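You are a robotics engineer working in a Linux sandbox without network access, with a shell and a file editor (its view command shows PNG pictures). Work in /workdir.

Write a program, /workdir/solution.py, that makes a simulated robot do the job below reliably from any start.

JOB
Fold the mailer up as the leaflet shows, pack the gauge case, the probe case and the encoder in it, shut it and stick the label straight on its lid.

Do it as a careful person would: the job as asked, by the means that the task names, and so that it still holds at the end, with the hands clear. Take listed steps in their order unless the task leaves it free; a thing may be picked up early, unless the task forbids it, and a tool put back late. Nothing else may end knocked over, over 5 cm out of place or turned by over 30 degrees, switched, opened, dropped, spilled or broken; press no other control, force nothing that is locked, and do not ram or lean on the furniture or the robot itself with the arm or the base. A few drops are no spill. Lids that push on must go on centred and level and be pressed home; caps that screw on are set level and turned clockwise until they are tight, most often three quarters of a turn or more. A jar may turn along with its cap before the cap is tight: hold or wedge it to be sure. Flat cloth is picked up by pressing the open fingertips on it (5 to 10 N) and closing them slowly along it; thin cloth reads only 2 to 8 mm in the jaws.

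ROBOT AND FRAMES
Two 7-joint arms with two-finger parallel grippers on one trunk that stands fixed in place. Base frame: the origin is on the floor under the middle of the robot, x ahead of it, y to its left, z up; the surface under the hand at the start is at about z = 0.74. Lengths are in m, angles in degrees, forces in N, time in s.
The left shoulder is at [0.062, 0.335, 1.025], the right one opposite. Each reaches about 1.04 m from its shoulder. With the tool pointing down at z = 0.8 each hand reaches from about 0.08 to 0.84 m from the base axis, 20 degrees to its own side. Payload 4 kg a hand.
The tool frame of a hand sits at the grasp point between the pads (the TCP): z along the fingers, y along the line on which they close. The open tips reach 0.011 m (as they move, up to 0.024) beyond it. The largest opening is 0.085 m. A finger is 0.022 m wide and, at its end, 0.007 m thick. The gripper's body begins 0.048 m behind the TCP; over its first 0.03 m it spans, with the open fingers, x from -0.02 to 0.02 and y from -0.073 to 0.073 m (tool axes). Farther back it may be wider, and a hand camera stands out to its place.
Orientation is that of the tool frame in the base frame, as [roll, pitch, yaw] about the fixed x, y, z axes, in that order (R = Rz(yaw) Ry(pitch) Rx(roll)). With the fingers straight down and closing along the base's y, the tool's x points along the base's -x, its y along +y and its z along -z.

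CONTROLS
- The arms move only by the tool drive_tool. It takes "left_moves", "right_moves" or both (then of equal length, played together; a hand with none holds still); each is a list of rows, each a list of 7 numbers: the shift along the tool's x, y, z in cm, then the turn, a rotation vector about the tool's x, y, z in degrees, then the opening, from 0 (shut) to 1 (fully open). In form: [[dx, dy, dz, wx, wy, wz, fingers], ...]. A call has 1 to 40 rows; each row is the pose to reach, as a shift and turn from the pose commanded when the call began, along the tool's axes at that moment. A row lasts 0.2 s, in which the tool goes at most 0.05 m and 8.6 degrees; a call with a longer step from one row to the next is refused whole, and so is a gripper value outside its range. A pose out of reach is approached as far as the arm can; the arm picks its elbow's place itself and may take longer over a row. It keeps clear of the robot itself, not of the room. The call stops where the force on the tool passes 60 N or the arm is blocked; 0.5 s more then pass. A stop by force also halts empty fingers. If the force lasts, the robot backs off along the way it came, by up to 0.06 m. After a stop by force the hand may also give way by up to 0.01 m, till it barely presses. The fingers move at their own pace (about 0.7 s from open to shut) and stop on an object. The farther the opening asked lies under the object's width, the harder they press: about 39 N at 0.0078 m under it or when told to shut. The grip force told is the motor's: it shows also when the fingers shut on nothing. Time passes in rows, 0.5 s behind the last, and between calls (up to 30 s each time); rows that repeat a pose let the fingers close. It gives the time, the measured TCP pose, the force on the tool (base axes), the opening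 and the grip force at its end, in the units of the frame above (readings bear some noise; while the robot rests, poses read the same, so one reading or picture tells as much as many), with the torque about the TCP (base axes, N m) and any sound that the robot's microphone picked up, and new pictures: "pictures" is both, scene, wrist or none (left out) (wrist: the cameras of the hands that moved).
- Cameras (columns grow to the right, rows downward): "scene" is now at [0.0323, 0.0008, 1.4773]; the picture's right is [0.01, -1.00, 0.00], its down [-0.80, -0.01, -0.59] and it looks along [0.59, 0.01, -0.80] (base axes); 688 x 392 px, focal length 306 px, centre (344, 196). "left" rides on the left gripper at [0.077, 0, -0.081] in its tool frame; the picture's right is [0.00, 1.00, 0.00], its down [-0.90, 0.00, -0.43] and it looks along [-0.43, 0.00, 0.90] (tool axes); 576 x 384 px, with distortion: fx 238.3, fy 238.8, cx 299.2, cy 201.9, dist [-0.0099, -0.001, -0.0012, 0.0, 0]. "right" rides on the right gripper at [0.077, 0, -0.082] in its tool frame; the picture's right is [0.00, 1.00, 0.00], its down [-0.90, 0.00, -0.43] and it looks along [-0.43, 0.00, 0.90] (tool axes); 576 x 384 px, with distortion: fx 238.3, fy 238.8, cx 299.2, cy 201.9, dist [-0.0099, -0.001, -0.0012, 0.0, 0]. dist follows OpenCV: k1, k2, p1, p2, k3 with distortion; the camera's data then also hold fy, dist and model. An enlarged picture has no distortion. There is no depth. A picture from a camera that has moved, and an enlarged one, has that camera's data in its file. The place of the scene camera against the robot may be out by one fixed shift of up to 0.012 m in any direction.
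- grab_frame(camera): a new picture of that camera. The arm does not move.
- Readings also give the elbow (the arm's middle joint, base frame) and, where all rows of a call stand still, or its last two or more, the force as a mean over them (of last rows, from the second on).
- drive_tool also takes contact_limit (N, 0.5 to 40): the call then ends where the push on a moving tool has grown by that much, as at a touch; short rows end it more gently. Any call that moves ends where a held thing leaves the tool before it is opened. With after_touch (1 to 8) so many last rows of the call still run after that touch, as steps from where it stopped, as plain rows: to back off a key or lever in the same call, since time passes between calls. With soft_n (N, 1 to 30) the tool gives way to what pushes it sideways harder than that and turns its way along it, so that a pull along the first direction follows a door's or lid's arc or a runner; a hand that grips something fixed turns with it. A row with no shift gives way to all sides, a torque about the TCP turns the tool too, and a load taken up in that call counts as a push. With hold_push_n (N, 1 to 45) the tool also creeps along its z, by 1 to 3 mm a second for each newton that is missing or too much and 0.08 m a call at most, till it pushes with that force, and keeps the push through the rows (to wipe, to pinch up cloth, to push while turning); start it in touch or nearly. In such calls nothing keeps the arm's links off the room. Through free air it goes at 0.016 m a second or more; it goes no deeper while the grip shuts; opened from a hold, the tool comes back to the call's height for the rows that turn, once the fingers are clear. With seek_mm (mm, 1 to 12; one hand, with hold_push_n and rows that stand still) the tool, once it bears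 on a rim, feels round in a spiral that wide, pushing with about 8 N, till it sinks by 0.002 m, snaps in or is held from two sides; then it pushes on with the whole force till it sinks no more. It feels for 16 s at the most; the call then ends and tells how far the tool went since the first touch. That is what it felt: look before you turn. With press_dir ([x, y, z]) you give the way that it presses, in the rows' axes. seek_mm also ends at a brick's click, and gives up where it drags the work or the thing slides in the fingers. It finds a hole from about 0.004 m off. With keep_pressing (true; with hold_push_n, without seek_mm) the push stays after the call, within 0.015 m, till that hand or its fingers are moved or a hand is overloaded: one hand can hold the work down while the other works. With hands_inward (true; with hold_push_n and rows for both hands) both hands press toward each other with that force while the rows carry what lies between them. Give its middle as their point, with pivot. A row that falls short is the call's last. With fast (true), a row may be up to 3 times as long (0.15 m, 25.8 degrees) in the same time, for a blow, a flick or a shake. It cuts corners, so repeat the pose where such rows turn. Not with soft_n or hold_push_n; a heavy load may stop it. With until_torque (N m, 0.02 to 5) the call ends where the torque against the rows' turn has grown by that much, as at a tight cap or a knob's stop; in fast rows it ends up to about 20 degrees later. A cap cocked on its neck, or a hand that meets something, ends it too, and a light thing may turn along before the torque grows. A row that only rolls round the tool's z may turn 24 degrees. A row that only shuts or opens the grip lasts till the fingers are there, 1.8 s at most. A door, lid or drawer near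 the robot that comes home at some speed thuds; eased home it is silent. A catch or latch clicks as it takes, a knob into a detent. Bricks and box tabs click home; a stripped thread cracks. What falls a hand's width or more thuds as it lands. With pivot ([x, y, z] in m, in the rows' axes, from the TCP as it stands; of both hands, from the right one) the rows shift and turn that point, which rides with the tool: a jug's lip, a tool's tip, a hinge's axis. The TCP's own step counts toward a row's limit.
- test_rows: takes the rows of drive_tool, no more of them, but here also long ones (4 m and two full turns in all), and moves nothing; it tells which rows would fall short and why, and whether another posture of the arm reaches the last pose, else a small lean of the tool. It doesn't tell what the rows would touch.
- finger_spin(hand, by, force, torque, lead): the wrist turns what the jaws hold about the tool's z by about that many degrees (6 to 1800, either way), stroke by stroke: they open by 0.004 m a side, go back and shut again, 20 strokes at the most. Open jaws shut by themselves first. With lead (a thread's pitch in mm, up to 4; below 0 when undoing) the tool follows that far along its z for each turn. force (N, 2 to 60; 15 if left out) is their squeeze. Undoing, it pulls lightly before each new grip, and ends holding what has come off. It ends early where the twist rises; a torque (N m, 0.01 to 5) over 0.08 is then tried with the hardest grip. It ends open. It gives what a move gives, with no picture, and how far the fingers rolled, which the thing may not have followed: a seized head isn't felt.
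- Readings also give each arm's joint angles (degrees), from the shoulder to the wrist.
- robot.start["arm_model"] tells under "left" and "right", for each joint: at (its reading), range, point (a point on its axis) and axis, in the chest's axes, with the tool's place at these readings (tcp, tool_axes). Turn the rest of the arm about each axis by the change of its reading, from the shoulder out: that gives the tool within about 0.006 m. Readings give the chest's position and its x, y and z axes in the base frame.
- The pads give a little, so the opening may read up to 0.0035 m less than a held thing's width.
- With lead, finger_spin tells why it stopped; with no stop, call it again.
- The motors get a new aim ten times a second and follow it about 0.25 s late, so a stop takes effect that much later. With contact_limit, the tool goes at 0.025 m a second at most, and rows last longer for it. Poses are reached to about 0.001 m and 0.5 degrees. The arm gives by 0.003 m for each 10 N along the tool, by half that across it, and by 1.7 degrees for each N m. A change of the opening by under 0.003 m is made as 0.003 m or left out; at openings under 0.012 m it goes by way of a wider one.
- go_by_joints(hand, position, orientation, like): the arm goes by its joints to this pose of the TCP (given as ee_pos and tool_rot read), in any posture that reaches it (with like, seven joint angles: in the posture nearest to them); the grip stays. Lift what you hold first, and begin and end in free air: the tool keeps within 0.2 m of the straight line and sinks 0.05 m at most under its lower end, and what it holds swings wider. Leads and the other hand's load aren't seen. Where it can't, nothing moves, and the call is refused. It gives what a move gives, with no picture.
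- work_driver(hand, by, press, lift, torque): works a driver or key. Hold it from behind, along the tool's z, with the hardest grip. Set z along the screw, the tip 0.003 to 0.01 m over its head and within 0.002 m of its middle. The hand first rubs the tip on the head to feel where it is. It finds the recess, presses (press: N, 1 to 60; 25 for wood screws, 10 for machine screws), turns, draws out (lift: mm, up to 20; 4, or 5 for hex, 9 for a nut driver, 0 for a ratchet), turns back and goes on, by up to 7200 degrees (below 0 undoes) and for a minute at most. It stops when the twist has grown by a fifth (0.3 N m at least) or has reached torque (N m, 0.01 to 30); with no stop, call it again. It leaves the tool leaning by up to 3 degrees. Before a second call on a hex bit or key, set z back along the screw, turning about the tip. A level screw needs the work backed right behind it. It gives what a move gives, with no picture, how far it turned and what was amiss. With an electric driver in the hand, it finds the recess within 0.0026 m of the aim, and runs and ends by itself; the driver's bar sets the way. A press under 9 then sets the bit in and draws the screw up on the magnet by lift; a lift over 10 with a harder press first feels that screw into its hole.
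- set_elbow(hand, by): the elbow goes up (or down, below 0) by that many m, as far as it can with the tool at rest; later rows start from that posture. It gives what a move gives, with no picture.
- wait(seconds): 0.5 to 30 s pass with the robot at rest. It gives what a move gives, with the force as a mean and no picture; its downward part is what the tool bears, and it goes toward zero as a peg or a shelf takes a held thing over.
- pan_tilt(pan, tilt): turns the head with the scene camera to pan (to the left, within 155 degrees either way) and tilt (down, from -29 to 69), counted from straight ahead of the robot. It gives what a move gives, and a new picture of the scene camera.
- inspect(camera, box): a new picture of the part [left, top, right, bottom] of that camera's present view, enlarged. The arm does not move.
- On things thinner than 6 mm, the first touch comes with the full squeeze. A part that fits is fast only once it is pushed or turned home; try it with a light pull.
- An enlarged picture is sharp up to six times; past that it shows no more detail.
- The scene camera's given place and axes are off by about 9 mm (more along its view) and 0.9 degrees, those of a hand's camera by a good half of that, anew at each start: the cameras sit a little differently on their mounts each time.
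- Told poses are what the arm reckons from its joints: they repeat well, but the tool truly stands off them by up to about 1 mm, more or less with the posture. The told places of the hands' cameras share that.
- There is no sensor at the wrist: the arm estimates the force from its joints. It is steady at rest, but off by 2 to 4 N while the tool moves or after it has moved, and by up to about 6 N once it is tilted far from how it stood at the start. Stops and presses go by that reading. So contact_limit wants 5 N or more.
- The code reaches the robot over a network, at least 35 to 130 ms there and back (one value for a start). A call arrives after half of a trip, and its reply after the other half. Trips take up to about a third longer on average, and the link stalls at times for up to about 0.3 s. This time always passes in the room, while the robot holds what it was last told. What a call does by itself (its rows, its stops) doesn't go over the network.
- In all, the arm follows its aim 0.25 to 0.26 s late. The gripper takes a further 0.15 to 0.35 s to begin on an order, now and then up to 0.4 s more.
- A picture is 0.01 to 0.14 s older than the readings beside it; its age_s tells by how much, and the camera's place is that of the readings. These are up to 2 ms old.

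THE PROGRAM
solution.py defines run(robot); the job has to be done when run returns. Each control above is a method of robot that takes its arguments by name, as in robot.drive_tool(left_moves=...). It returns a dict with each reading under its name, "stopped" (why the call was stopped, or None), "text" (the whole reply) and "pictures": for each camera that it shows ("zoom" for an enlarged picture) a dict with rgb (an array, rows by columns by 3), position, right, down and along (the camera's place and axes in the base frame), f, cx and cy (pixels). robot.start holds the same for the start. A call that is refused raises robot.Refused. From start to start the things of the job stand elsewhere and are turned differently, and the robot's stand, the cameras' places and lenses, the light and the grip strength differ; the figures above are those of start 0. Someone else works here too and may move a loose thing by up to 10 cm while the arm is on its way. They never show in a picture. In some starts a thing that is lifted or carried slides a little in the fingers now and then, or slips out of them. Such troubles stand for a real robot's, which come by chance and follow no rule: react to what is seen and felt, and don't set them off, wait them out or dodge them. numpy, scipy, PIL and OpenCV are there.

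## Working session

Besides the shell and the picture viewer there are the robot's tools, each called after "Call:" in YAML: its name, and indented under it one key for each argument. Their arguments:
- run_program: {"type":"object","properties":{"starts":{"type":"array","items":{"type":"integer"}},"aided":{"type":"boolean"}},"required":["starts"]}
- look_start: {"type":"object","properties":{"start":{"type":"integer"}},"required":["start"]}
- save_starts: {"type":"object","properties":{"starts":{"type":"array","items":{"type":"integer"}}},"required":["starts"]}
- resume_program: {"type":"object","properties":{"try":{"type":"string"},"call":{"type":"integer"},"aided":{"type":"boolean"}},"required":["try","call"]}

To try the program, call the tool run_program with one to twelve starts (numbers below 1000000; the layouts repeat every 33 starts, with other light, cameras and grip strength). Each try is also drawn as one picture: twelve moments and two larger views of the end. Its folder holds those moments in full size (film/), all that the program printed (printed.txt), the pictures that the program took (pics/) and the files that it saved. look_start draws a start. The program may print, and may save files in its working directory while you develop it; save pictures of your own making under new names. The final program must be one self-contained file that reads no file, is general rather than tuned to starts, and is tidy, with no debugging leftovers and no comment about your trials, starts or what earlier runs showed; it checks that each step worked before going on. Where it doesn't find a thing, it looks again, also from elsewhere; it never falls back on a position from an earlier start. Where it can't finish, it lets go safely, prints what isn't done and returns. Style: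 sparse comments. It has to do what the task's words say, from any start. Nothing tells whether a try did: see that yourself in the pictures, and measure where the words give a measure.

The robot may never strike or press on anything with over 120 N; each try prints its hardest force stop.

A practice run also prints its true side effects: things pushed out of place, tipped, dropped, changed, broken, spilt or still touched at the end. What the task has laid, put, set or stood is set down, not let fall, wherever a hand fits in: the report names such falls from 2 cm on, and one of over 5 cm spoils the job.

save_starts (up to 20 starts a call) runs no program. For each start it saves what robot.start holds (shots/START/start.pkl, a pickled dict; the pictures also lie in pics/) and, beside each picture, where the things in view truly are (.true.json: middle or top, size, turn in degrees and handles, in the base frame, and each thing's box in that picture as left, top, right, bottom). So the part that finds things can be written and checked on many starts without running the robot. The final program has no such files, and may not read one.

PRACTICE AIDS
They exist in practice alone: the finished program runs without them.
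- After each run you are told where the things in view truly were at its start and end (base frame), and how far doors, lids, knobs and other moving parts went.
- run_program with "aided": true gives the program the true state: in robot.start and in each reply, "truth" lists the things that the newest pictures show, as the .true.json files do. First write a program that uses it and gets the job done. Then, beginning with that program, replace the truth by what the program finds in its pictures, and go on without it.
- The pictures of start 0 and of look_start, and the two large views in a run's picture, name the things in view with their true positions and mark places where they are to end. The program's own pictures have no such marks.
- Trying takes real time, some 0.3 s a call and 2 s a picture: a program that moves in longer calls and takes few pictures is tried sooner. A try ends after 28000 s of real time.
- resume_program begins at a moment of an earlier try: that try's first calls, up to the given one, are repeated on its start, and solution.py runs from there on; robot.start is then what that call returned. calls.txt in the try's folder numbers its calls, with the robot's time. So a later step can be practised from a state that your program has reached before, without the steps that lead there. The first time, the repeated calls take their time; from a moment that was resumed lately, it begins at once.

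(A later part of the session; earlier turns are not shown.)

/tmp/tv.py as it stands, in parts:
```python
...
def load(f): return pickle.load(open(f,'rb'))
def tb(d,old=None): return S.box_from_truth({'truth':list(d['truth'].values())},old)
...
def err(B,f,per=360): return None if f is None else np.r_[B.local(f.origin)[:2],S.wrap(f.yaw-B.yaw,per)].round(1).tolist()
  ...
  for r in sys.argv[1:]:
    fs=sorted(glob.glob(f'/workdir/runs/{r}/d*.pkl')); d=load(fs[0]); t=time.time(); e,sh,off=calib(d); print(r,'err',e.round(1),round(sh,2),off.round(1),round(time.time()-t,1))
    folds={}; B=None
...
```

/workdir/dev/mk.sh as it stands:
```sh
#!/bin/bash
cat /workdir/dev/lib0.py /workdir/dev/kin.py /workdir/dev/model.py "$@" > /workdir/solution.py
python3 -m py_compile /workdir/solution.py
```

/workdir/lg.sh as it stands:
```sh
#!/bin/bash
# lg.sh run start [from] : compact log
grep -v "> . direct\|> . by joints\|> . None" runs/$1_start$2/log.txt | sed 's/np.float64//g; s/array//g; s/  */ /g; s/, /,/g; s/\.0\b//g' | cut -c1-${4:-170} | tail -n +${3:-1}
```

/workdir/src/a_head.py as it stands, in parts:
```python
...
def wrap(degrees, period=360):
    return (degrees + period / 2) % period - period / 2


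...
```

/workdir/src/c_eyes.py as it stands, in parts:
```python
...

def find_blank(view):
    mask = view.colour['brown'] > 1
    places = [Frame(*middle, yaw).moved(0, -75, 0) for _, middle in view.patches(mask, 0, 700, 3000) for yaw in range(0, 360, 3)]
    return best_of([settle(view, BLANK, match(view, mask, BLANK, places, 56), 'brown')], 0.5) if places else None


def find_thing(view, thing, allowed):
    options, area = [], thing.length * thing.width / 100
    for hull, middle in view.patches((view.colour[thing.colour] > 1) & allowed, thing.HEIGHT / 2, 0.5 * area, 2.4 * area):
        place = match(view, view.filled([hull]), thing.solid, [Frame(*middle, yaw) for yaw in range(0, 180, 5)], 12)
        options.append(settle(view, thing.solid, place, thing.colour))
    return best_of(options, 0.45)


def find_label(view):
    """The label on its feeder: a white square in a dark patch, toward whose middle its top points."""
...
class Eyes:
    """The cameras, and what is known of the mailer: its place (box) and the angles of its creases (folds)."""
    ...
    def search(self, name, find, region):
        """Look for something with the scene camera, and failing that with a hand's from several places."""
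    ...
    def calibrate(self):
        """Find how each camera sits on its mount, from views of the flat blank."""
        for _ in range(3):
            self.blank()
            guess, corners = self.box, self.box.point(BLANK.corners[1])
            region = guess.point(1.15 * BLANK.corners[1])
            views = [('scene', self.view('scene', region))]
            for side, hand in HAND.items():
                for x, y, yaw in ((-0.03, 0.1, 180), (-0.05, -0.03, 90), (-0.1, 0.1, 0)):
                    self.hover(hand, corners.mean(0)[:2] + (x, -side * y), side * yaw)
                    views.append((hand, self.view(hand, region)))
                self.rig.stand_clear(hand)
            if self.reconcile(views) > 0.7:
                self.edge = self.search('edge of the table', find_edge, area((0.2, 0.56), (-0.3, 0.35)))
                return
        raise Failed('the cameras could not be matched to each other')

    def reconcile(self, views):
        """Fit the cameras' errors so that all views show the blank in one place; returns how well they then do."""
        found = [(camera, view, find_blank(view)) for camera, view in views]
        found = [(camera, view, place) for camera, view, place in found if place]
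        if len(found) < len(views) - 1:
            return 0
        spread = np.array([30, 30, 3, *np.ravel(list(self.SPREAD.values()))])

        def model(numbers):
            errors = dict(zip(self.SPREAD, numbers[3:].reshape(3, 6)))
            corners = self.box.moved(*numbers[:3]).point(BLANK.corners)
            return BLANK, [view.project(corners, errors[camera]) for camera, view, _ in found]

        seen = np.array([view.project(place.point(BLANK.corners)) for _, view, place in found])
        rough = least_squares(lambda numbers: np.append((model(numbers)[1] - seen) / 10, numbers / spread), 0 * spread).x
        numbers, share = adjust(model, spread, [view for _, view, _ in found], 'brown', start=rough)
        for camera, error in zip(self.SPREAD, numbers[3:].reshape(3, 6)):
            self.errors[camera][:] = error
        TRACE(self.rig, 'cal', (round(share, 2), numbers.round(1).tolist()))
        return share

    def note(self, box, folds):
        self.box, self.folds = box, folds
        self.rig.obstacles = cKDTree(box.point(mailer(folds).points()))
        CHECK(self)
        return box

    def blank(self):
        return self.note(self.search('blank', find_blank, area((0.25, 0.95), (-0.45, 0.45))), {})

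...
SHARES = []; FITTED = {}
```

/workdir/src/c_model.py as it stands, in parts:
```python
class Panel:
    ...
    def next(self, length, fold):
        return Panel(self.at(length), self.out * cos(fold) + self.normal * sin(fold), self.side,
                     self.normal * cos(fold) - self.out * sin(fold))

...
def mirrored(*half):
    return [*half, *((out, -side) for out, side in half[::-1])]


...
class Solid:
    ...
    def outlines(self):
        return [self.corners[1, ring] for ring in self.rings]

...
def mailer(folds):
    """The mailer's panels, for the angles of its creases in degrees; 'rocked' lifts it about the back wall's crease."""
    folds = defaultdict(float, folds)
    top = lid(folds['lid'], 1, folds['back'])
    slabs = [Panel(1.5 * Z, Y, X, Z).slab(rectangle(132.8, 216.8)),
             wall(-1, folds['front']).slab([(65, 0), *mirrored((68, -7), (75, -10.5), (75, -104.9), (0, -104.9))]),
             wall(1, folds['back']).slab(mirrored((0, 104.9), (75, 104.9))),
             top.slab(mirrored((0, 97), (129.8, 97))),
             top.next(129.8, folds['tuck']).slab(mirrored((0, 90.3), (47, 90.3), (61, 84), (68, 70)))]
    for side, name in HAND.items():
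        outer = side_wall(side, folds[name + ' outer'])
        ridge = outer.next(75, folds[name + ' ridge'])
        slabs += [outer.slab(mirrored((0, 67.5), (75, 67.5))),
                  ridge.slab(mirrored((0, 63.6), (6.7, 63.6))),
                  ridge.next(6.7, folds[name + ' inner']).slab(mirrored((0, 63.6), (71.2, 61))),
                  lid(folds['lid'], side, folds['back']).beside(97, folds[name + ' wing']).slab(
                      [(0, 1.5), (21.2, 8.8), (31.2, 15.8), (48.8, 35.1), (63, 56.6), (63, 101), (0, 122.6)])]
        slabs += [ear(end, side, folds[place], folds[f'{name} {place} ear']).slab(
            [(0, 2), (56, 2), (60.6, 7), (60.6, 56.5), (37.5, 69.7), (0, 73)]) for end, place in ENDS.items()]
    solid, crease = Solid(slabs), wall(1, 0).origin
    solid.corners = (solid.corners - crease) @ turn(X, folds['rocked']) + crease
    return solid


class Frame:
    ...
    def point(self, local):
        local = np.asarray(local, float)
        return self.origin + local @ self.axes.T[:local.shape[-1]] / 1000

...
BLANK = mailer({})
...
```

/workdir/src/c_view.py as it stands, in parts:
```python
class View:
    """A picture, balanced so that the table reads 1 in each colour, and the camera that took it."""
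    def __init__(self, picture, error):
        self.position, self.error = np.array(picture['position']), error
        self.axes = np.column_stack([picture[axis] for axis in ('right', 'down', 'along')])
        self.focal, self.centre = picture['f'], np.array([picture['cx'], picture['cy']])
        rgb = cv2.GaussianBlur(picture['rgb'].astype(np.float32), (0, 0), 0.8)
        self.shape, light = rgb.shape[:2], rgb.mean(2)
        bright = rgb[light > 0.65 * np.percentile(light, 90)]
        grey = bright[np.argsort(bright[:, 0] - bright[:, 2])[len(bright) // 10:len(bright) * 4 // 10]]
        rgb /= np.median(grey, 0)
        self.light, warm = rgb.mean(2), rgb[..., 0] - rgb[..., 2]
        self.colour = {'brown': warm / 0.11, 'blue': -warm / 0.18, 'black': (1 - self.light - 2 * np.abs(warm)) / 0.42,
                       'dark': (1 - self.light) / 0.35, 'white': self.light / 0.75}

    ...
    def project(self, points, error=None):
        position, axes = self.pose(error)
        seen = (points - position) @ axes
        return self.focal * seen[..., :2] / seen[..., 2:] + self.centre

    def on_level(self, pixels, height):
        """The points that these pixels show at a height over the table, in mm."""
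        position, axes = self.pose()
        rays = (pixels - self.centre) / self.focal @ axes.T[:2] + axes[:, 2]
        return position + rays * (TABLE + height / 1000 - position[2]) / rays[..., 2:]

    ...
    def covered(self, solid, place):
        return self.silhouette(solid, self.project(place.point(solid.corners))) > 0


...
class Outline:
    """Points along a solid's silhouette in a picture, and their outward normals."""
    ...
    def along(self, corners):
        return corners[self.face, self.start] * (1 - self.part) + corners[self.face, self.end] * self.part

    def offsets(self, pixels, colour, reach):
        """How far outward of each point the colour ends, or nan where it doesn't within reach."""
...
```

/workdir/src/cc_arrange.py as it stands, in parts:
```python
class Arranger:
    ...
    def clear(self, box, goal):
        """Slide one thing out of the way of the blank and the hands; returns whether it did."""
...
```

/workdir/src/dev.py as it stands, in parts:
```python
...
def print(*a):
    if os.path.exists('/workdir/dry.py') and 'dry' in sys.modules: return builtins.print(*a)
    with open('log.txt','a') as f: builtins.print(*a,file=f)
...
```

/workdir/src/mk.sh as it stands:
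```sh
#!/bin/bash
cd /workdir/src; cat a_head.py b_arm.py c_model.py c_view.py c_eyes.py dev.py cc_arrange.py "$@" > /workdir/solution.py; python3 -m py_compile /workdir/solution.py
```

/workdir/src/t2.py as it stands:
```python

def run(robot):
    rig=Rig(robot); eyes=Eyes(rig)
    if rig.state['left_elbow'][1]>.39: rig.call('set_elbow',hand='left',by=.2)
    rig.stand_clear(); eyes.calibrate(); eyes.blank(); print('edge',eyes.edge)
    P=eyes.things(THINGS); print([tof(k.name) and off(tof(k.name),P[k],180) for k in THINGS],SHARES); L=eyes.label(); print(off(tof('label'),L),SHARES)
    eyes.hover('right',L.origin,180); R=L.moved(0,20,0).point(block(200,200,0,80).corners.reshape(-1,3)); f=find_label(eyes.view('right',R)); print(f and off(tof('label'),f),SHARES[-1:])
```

Call:
run_program:
  starts: [4,7,12]
  aided: true

```text
start 4: the program crashed; ended at 173 s after 81 calls; force stops 0; side effects: none; picture: runs/062_start4/film.png
truly, at the start (base frame, m): mailer middle [0.53, 0.155, 0.741], turned -86.0 degrees; gauge case middle [0.379, 0.362, 0.748], turned 54.0 degrees; mailer inside top [0.534, 0.155, 0.743], turned -86.0 degrees; probe case middle [0.662, 0.407, 0.748], turned -144.0 degrees; encoder middle [0.495, 0.584, 0.748], turned -109.0 degrees; label middle [0.693, -0.249, 0.815], turned -98.0 degrees; mailer left inner wall middle [0.514, 0.381, 0.741], turned to 0.0 degrees (shut 90.0, open 0.0); mailer left wall top middle [0.517, 0.341, 0.741], turned to 0.0 degrees (shut 90.0, open 0.0); mailer right front ear middle [0.437, 0.013, 0.741], turned to -0.0 degrees (shut 90.0, open 0.0); mailer left outer wall middle [0.52, 0.301, 0.741], turned to 0.0 degrees (shut 90.0, open 0.0); mailer front wall middle [0.427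, 0.148, 0.741], turned to 0.0 degrees (shut 90.0, open 0.0); mailer left front ear middle [0.418, 0.282, 0.741], turned to -0.0 degrees (shut 90.0, open 0.0); mailer right outer wall middle [0.541, 0.009, 0.741], turned to 0.0 degrees (shut 90.0, open 0.0); mailer right wall top middle [0.543, -0.031, 0.741], turned to 0.0 degrees (shut 90.0, open 0.0); mailer right inner wall middle [0.546, -0.072, 0.741], turned to 0.0 degrees (shut 90.0, open 0.0); mailer left back ear middle [0.623, 0.297, 0.741], turned to 0.0 degrees (shut 90.0, open 0.0)
truly, at the end (base frame, m): mailer middle [0.53, 0.155, 0.741], turned -86.0 degrees; gauge case middle [0.379, 0.362, 0.748], turned 54.0 degrees; mailer inside top [0.534, 0.155, 0.743], turned -86.0 degrees; probe case middle [0.662, 0.407, 0.748], turned -144.0 degrees; encoder middle [0.495, 0.584, 0.748], turned -109.0 degrees; label middle [0.693, -0.249, 0.815], turned -98.0 degrees; mailer left front ear middle [0.418, 0.282, 0.741], turned to -0.0 degrees (shut 90.0, open 0.0); mailer left inner wall middle [0.514, 0.381, 0.741], turned to 0.0 degrees (shut 90.0, open 0.0); mailer left wall top middle [0.517, 0.341, 0.741], turned to 0.0 degrees (shut 90.0, open 0.0); mailer left outer wall middle [0.52, 0.301, 0.741], turned to 0.0 degrees (shut 90.0, open 0.0); mailer left back ear middle [0.623, 0.297, 0.741], turned to 0.0 degrees (shut 90.0, open 0.0); mailer front wall middle [0.427, 0.148, 0.741], turned to 0.0 degrees (shut 90.0, open 0.0)
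truly, parts that move: mailer left inner wall turns from 90 (shut) to 0 (open) degrees: 0 at the start, 0 to 0 on the way, 0 at the end; mailer left wall top turns from 90 (shut) to 0 (open) degrees: 0 at the start, 0 to 0 on the way, 0 at the end; mailer right front ear turns from 90 (shut) to 0 (open) degrees: -0 at the start, -0 to -0 on the way, -0 at the end; mailer left outer wall turns from 90 (shut) to 0 (open) degrees: 0 at the start, 0 to 0 on the way, 0 at the end; mailer front wall turns from 90 (shut) to 0 (open) degrees: 0 at the start, 0 to 0 on the way, 0 at the end; mailer left front ear turns from 90 (shut) to 0 (open) degrees: -0 at the start, -0 to -0 on the way, -0 at the end; mailer right outer wall turns from 90 (shut) to 0 (open) degrees: 0 at the start, 0 to 0 on the way, 0 at the end; mailer right wall top turns from 90 (shut) to 0 (open) degrees: 0 at the start, 0 to 0 on the way, 0 at the end
Traceback (most recent call last):
  File "solution.py", line 1001, in run
    rig.stand_clear(); eyes.calibrate(); eyes.blank(); print('edge',eyes.edge)
                       ~~~~~~~~~~~~~~^^
  File "solution.py", line 741, in calibrate
    raise Failed('the cameras could not be matched to each other')
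<run_path>.Failed: the cameras could not be matched to each other

start 7: the program ran to its end; ended at 69 s after 39 calls; force stops 0; side effects: none; picture: runs/062_start7/film.png
truly, at the start (base frame, m): mailer middle [0.496, -0.074, 0.741], turned -94.0 degrees; gauge case middle [0.62, 0.312, 0.748], turned 23.0 degrees; mailer inside top [0.5, -0.074, 0.743], turned -94.0 degrees; probe case middle [0.775, 0.29, 0.748], turned -19.0 degrees; encoder middle [0.824, 0.079, 0.748], turned -120.0 degrees; label middle [0.754, -0.329, 0.815], turned -83.0 degrees; mailer right outer wall middle [0.485, -0.22, 0.741], turned to -0.0 degrees (shut 90.0, open 0.0); mailer right wall top middle [0.483, -0.26, 0.741], turned to 0.0 degrees (shut 90.0, open 0.0); mailer right back ear middle [0.589, -0.216, 0.741], turned to 0.0 degrees (shut 90.0, open 0.0); mailer right inner wall middle [0.48, -0.301, 0.741], turned to 0.0 degrees (shut 90.0, open 0.0); mailer right front ear middle [0.384, -0.202, 0.741], turned to -0.0 degrees (shut 90.0, open 0.0); mailer left inner wall middle [0.511, 0.153, 0.741], turned to 0.0 degrees (shut 90.0, open 0.0); mailer back wall middle [0.6, -0.081, 0.741], turned to -0.0 degrees (shut 90.0, open 0.0); mailer left wall top middle [0.509, 0.112, 0.741], turned to 0.0 degrees (shut 90.0, open 0.0); mailer front wall middle [0.392, -0.067, 0.741], turned to 0.0 degrees (shut 90.0, open 0.0); mailer left outer wall middle [0.506, 0.072, 0.741], turned to -0.0 degrees (shut 90.0, open 0.0)
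truly, at the end (base frame, m): mailer middle [0.496, -0.074, 0.741], turned -94.0 degrees; gauge case middle [0.62, 0.312, 0.748], turned 23.0 degrees; mailer inside top [0.5, -0.074, 0.743], turned -94.0 degrees; probe case middle [0.775, 0.29, 0.748], turned -19.0 degrees; encoder middle [0.824, 0.079, 0.748], turned -120.0 degrees; label middle [0.754, -0.329, 0.815], turned -83.0 degrees; label feeder middle [0.787, -0.325, 0.777], turned -83.0 degrees; mailer right lid wing middle [0.693, -0.213, 0.741], turned to 0.0 degrees (shut 90.0, open 0.0); mailer right back ear middle [0.589, -0.216, 0.741], turned to 0.0 degrees (shut 90.0, open 0.0); mailer right inner wall middle [0.48, -0.301, 0.741], turned to 0.0 degrees (shut 90.0, open 0.0); mailer right wall top middle [0.483, -0.26, 0.741], turned to 0.0 degrees (shut 90.0, open 0.0); mailer right outer wall middle [0.485, -0.22, 0.741], turned to -0.0 degrees (shut 90.0, open 0.0); mailer lid middle [0.702, -0.088, 0.741], turned to -0.0 degrees (shut 90.0, open 0.0); mailer back wall middle [0.6, -0.081, 0.741], turned to -0.0 degrees (shut 90.0, open 0.0); mailer tuck flap middle [0.8, -0.095, 0.741], turned to -0.0 degrees (shut 90.0, open 0.0); mailer right front ear middle [0.384, -0.202, 0.741], turned to -0.0 degrees (shut 90.0, open 0.0)
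truly, parts that move: mailer right outer wall turns from 90 (shut) to 0 (open) degrees: -0 at the start, -0 to -0 on the way, -0 at the end; mailer right wall top turns from 90 (shut) to 0 (open) degrees: 0 at the start, 0 to 0 on the way, 0 at the end; mailer right back ear turns from 90 (shut) to 0 (open) degrees: 0 at the start, 0 to 0 on the way, 0 at the end; mailer right inner wall turns from 90 (shut) to 0 (open) degrees: 0 at the start, 0 to 0 on the way, 0 at the end; mailer right front ear turns from 90 (shut) to 0 (open) degrees: -0 at the start, -0 to -0 on the way, -0 at the end; mailer left inner wall turns from 90 (shut) to 0 (open) degrees: 0 at the start, 0 to 0 on the way, 0 at the end; mailer back wall turns from 90 (shut) to 0 (open) degrees: -0 at the start, -0 to -0 on the way, -0 at the end; mailer left wall top turns from 90 (shut) to 0 (open) degrees: 0 at the start, 0 to 0 on the way, 0 at the end

start 12: the program ran to its end; ended at 91 s after 48 calls; force stops 0; side effects: none; picture: runs/062_start12/film.png
truly, at the start (base frame, m): mailer middle [0.588, -0.044, 0.741], turned -92.0 degrees; gauge case middle [0.887, 0.369, 0.748], turned 142.0 degrees; mailer inside top [0.592, -0.044, 0.743], turned -92.0 degrees; probe case middle [0.629, 0.316, 0.748], turned 30.0 degrees; encoder middle [0.644, 0.416, 0.748], turned -170.0 degrees; label middle [0.734, -0.368, 0.815], turned -124.0 degrees; mailer right front ear middle [0.481, -0.176, 0.741], turned to -0.0 degrees (shut 90.0, open 0.0); mailer right outer wall middle [0.583, -0.189, 0.741], turned to 0.0 degrees (shut 90.0, open 0.0); mailer right wall top middle [0.582, -0.23, 0.741], turned to 0.0 degrees (shut 90.0, open 0.0); mailer right inner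 wall middle [0.581, -0.271, 0.741], turned to 0.0 degrees (shut 90.0, open 0.0); mailer front wall middle [0.484, -0.041, 0.741], turned to 0.0 degrees (shut 90.0, open 0.0); mailer left inner wall middle [0.594, 0.184, 0.741], turned to 0.0 degrees (shut 90.0, open 0.0); mailer right back ear middle [0.686, -0.181, 0.741], turned to 0.0 degrees (shut 90.0, open 0.0); mailer left wall top middle [0.593, 0.143, 0.741], turned to 0.0 degrees (shut 90.0, open 0.0); mailer left front ear middle [0.489, 0.094, 0.741], turned to -0.0 degrees (shut 90.0, open 0.0); mailer back wall middle [0.692, -0.046, 0.741], turned to -0.0 degrees (shut 90.0, open 0.0)
truly, at the end (base frame, m): mailer middle [0.588, -0.044, 0.741], turned -92.0 degrees; gauge case middle [0.887, 0.369, 0.748], turned 142.0 degrees; mailer inside top [0.592, -0.044, 0.743], turned -92.0 degrees; probe case middle [0.629, 0.316, 0.748], turned 30.0 degrees; encoder middle [0.644, 0.416, 0.748], turned -170.0 degrees; label middle [0.734, -0.368, 0.815], turned -124.0 degrees; label feeder middle [0.762, -0.387, 0.777], turned -124.0 degrees; mailer right inner wall middle [0.581, -0.271, 0.741], turned to 0.0 degrees (shut 90.0, open 0.0); mailer right wall top middle [0.582, -0.23, 0.741], turned to 0.0 degrees (shut 90.0, open 0.0); mailer right back ear middle [0.686, -0.181, 0.741], turned to 0.0 degrees (shut 90.0, open 0.0); mailer right outer wall middle [0.583, -0.189, 0.741], turned to 0.0 degrees (shut 90.0, open 0.0); mailer right lid wing middle [0.791, -0.175, 0.741], turned to 0.0 degrees (shut 90.0, open 0.0); mailer right front ear middle [0.481, -0.176, 0.741], turned to -0.0 degrees (shut 90.0, open 0.0); mailer back wall middle [0.692, -0.046, 0.741], turned to -0.0 degrees (shut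 90.0, open 0.0); mailer left inner wall middle [0.594, 0.184, 0.741], turned to 0.0 degrees (shut 90.0, open 0.0); scrap tray middle [0.695, -0.72, 0.754], turned -90.0 degrees
truly, parts that move: mailer right front ear turns from 90 (shut) to 0 (open) degrees: -0 at the start, -0 to -0 on the way, -0 at the end; mailer right outer wall turns from 90 (shut) to 0 (open) degrees: 0 at the start, 0 to 0 on the way, 0 at the end; mailer right wall top turns from 90 (shut) to 0 (open) degrees: 0 at the start, 0 to 0 on the way, 0 at the end; mailer right inner wall turns from 90 (shut) to 0 (open) degrees: 0 at the start, 0 to 0 on the way, 0 at the end; mailer front wall turns from 90 (shut) to 0 (open) degrees: 0 at the start, 0 to 0 on the way, 0 at the end; mailer left inner wall turns from 90 (shut) to 0 (open) degrees: 0 at the start, 0 to 0 on the way, 0 at the end; mailer right back ear turns from 90 (shut) to 0 (open) degrees: 0 at the start, 0 to 0 on the way, 0 at the end; mailer left wall top turns from 90 (shut) to 0 (open) degrees: 0 at the start, 0 to 0 on the way, 0 at the end
```

```bash
cd /workdir; for s in 4 7 12; do ./lg.sh 062 $s 1 200; done
```

```text
 0 calibrate [0.98] e[9.7,2.4,-0.2] t7 [0.53,0.155] -86 
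 8 calibrate [0.96] e[9.8,2.5,-0.2] t71 [0.53,0.155] -86 
 16 calibrate [0.96] e[9.7,2.5,-0.2] t118 [0.53,0.155] -86 
 0 calibrate [0.63] e[2.4,12.9,-0.6] t5 [0.496,-0.074] -94 
 > c ((0.84),[-4.3,-13.5,0.4,2.4,13.5,3.9,0,-0.3,-0.3,-2,-0.6,-2.1,-0.3,-0.2,-0.9,2.5,-5.2,-1.8,0.4,0,0]) 
 9 run [0.98] e[-2.3,-0.3,-0.2] t49 [0.496,-0.074] -94 
edge 0.3739999999999999
[[1.3,-2.4,-0.7],[3,-2.7,-0.6],[2.5,1.8,-0.2]] [0.89,0.94,0.68]
[-0.9,-3.6,-0.8] [0.89,0.94,0.68,0.89,0.63]
[-1.4,1.2,-0.4] [0.66]
 2 calibrate [0.72] e[-0.2,-3.4,0.3] t16 R[-4,1,0] [0.588,-0.044] -92 
 > c ((0.85),[1,3.9,-0,0,0,0,0,0,0,-0.3,1.7,3.3,0.7,0.5,-0.9,1.1,-0.2,6.6,-0.4,0.2,0.1]) 
 13 run [0.91] e[-0.1,0.5,0.3] t68 [0.588,-0.044] -92 
edge 0.42999999999999994
[[-8.4,-15.3,0.3],[9.9,-1.1,0.1],[-9.4,-4.7,0]] [1,1,0.63]
[2.4,17.4,0] [1,1,0.63,0.52,0.51]
[0.8,0.1,0.1] [0.62]
```

```bash
cd /workdir; cat > /tmp/show.py <<'E'
import pickle,cv2,numpy as np,sys
sys.path.insert(0,'/workdir')
from dry import S
def tile(r,k,f=.6):
    d=pickle.load(open(f'/workdir/runs/{r}/d{k:03d}.pkl','rb')); im=d['zoom']['rgb'].copy(); v=S.View(d['zoom'],np.zeros(6)); m=(v.colour['brown']>1).astype('u1')
    im[cv2.morphologyEx(m,cv2.MORPH_GRADIENT,np.ones((2,2)))>0]=(255,0,0); S.SHARES.clear(); b=S.find_blank(v)
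    if b: cv2.polylines(im,[v.project(b.point(o)).astype('i4') for o in S.BLANK.outlines()],True,(0,0,255))
    cv2.putText(im,f"{k} {d['cam']} {S.SHARES}",(5,25),0,.8,(0,120,0),2); o=np.zeros((392,688,3),'u1'); o[:im.shape[0],:im.shape[1]]=im; return cv2.resize(o,None,fx=f,fy=f,interpolation=cv2.INTER_AREA)
if __name__=='__main__':
  ims=[tile('062_start4',k) for k in range(1,8)]+[tile('062_start7',0)]+[tile('062_start12',k) for k in(0,1,2,3)]
  cv2.imwrite('/tmp/m.png',np.vstack([np.hstack(ims[i*4:i*4+4]) for i in range(3)])[...,::-1])
E
python3 /tmp/show.py
```

```text
(no output)
```

View /tmp/m.png

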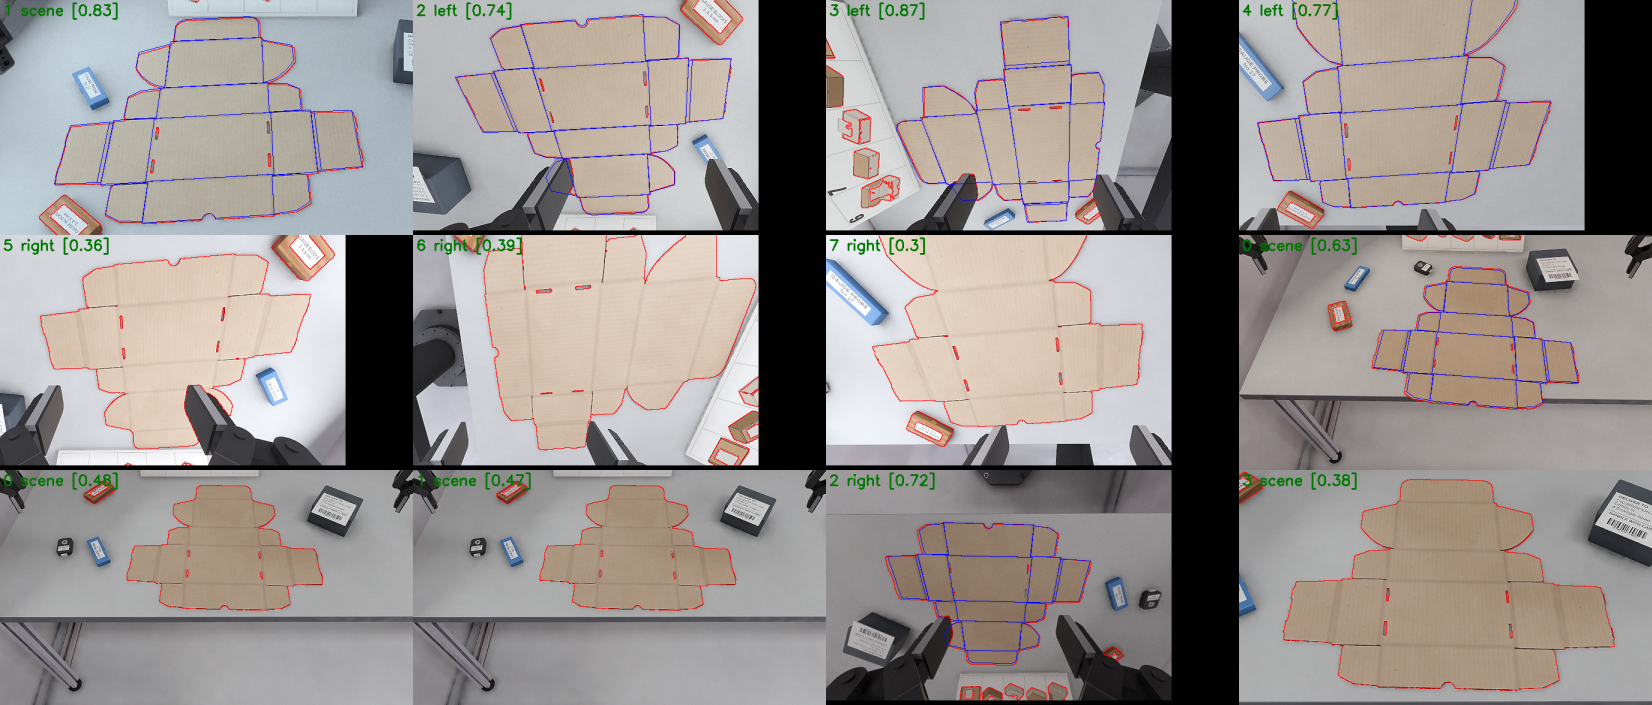

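```bash
cd /workdir; python3 - <<'E'
p='src/c_eyes.py'; s=open(p).read()
s=s.replace("def find_blank(view):","def find_blank(view, enough=0.5):").replace("'brown')], 0.5) if places","'brown')], enough) if places")
s=s.replace("            self.blank()\n            guess, corners = self.box, self.box.point(BLANK.corners[1])\n            region = guess.point(1.15 * BLANK.corners[1])\n","            self.blank(0.1)\n            region = self.box.point(1.15 * BLANK.corners[1])\n")
s=s.replace("corners.mean(0)[:2]","self.box.point((0, 75))[:2]").replace("find_blank(view)) for","find_blank(view, 0.1)) for")
s=s.replace("        if len(found) < len(views) - 1:","        if len(found) < len(views) - 1 or found[0][0] != 'scene':")
s=s.replace('''    def blank(self):
        return self.note(self.search('blank', find_blank, area''','''    def blank(self, enough=0.5):
        return self.note(self.search('blank', lambda view: find_blank(view, enough), area''')
open(p,'w').write(s)
p='src/c_view.py'; s=open(p).read()
s=s.replace("        self.colour = {'brown': warm / 0.11,","        card = min(0.11, 0.48 * np.median(np.append(warm[warm > 0.08], 0.2)))\n        self.colour = {'brown': warm / card,")
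open(p,'w').write(s)
E
src/mk.sh t2.py
cat > /tmp/cal.py <<'E'
import sys,glob; sys.path.insert(0,'/tmp')
from tv import *
from collections import defaultdict
res=defaultdict(list)
def calrun(r,quiet=False):
    ds=[load(f) for f in sorted(glob.glob(f'/workdir/runs/{r}/d*.pkl'))[:40]]
    k=next(i for i in range(len(ds)) if [d['cam'] for d in ds[i:i+7]]==['scene']+['left']*3+['right']*3)
    E=S.Eyes.__new__(S.Eyes); E.rig=None; E.errors={c:np.zeros(6) for c in S.Eyes.SPREAD}; V=[(d['cam'],S.View(d['zoom'],E.errors[d['cam']])) for d in ds[k:k+7]]
    E.box=S.find_blank(V[0][1],.1); S.TRACE=lambda *a:None; sh=E.reconcile(V); T={}
    for d in ds[k:k+7]: T.update(d['truth'])
    B=tb({'truth':T}) ; b=S.find_blank(V[0][1]); out=f'{r} {sh:.2f} {err(B,b)}'
    for c,v in V:
        px=v.project(b.point(S.BLANK.corners)); o=S.Outline(v,S.BLANK,px); f=o.offsets(px,v.colour['brown'],5); P=o.along(S.BLANK.corners)
        mm=np.linalg.norm(v.on_level(o.along(px)+o.normal,3)-v.on_level(o.along(px),3),axis=1)*1000
        for s,e,x,fa in zip(o.start,o.end,f*mm,o.face):
            a,c2=S.BLANK.corners[1,s],S.BLANK.corners[1,e]; m=(a+c2)/2
            if np.isfinite(x): res[(abs(round(m[0])),round(m[1]),c=='scene',fa)].append(x)
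    for d in ds[k+7:]:
        if d['folds'] or (d['box'] and abs(d['box'][0]-b.origin[0])>.01): break
        v=S.View(d['zoom'],E.errors[d['cam']]); T=d['truth']
        def w(t,f,per): return f and np.r_[1000*(f.origin[:2]-t['centre'][:2]),S.wrap(f.yaw-t['yaw'],per)].round(1).tolist()
        if d['tag']=='things': out+=' '+str([w(T[t.name],S.find_thing(v,t,~v.covered(S.BLANK,b)),180) for t in S.THINGS if t.name in T])
        elif 'label' in T and d['zoom']['f']>600: out+=f" L{d['cam'][0]}{w(T['label'],S.find_label(v),360)}"
    print(out.replace(', ',','))
if __name__=='__main__':
  for r in sys.argv[2:]: calrun(r)
  if sys.argv[1]=='1':
    for k in sorted({k[:2] for k in res},key=lambda k:(k[1],k[0])): print(k,*[f"{np.median(res[k+(sc,fa)]):5.1f}" if len(res[k+(sc,fa)])>3 else '    .' for sc in(0,1) for fa in(0,1)])
E
python3 /tmp/cal.py 1 062_start4 062_start7 062_start12
```

```text
062_start4 0.84 [-0.1,-0.3,-0.0] LsNone LsNone
062_start7 0.84 [-1.9,-0.2,-0.3]
062_start12 0.86 [0.8,0.5,0.3] LsNone [[-0.3,-1.2,-0.6],[-0.8,-3.1,0.2],[-3.6,-4.8,0.9]] Ls[-0.2,2.4,0.3] Ls[-0.7,2.1,0.2]
(58, -141)     .  -0.4  -0.3     .
(9, -138)  -0.8  -1.7  -1.2     .
(124, -138)     .   0.0  -0.3     .
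(4, -133)  -1.6  -1.8  -1.5     .
(154, -130)     .   0.3   0.2     .
(166, -98)   0.9   1.0     .   0.3
(146, -68)   0.3  -0.3   0.1     .
(187, -64)  -0.3  -0.6   0.3     .
(226, -62)  -0.3  -0.5  -0.3     .
(183, 0)     .  -0.7     .     .
(261, 0)     .   1.4     .   0.0
(226, 62)  -0.3  -0.4     .  -1.1
(187, 64)   0.1  -0.5     .  -1.1
(146, 68)   0.1   0.0     .  -0.7
(166, 98)   0.6   0.8     .   0.6
(154, 130)     .   0.2     .  -0.4
(124, 138)   0.7  -0.2     .  -0.4
(108, 147)   0.6   0.5     .     .
(123, 154)   0.3   0.2  -0.4     .
(137, 167)   1.3   0.8   0.3     .
(153, 187)   2.1   1.1   1.0     .
(97, 206)   1.1   0.3     .   0.7
(160, 220)   2.4   2.0     .   2.0
(128, 253)     .  -0.7     .  -0.5
(0, 271)     .  -0.4     .  -0.5
(90, 295)   2.5   1.6   1.9   1.7
(87, 325)     .   2.4     .   3.2
(77, 336)     .   1.7     .   2.4
(0, 339)     .  -0.3     .   1.0
```

```bash
cd /workdir; python3 - <<'E'
p='src/c_model.py'; s=open(p).read()
s=s.replace("(71.2, 61)","(72.2, 60.6)").replace("(56, 2), (60.6, 7), (60.6, 56.5)","(56, 2), (61.2, 7), (61.2, 56.2)")
s=s.replace("[(0, 1.5), (21.2, 8.8), (31.2, 15.8), (48.8, 35.1), (63, 56.6), (63, 101), (0, 122.6)]","[(0, 1.5), (21.2, 8.4), (31.5, 15.5), (49.6, 34.4), (65, 56.6), (65, 100), (0, 122)]")
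s=s.replace("mirrored((0, 90.3), (47, 90.3), (61, 84), (68, 70))","mirrored((0, 92.2), (48, 92.2), (62.5, 86), (68.2, 72))")
s=s.replace("[(65, 0), *mirrored((68, -7), (75, -10.5),","[(63.5, 0), *mirrored((67, -8), (74.7, -11.5),").replace("(75, -104.9), (0, -104.9)","(74.7, -104.9), (0, -104.9)")
open(p,'w').write(s)
p='/tmp/cal.py'; s=open(p).read()
s=s.replace("    for c,v in V:\n","    if sys.argv[1]=='2': out+=' views '+str([err(B,S.find_blank(v)) for c,v in V])\n    for c,v in V:\n").replace("if d['folds'] or (d['box'] and abs(d['box'][0]-b.origin[0])>.01): break","if d['folds'] or d['tag']=='drag': break").replace("elif 'label' in T and d['zoom']['f']>600","elif 'label' in T and (d['zoom']['f']>1200 or (d['cam']=='right' and d['tag']=='run'))")
open(p,'w').write(s)
E
src/mk.sh t2.py; python3 /tmp/cal.py 2 062_start4 062_start7 062_start12
```

```text
062_start4 0.93 [0.1,-0.4,-0.1] views [[0.1,-0.4,-0.1],[-1.6,-0.3,-0.1],[0.5,0.1,-0.1],[0.0,-0.4,-0.1],[0.3,-0.4,-0.0],[0.1,-0.5,-0.0],[0.8,-0.5,-0.0]]
062_start7 0.92 [-0.9,-0.3,-0.4] views [[-0.9,-0.3,-0.4],[-2.6,-0.2,-0.4],[-0.7,-0.1,-0.4],[-1.3,-0.3,-0.4],[-0.7,-0.3,-0.3],[-1.2,-0.8,-0.3],[0.2,-0.4,-0.3]] [[2.4,-1.5,-0.8],[1.7,-3.9,-0.5],[-0.1,-3.6,0.0]] Ls[-3.5,-0.6,-0.7] Lr[0.9,1.0,-0.4]
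062_start12 0.95 [0.6,0.5,0.3] views [[0.6,0.5,0.3],[1.2,0.5,0.3],[1.2,0.1,0.4],[0.4,0.4,0.3],[0.8,0.6,0.3],[-0.7,0.5,0.3],[0.6,0.4,0.3]] LrNone [[-0.8,-0.4,-1.5],[-0.8,-2.0,0.2],[-3.6,-3.2,0.4]] Ls[-0.0,1.3,0.2] Lr[0.1,-0.8,0.1]
```

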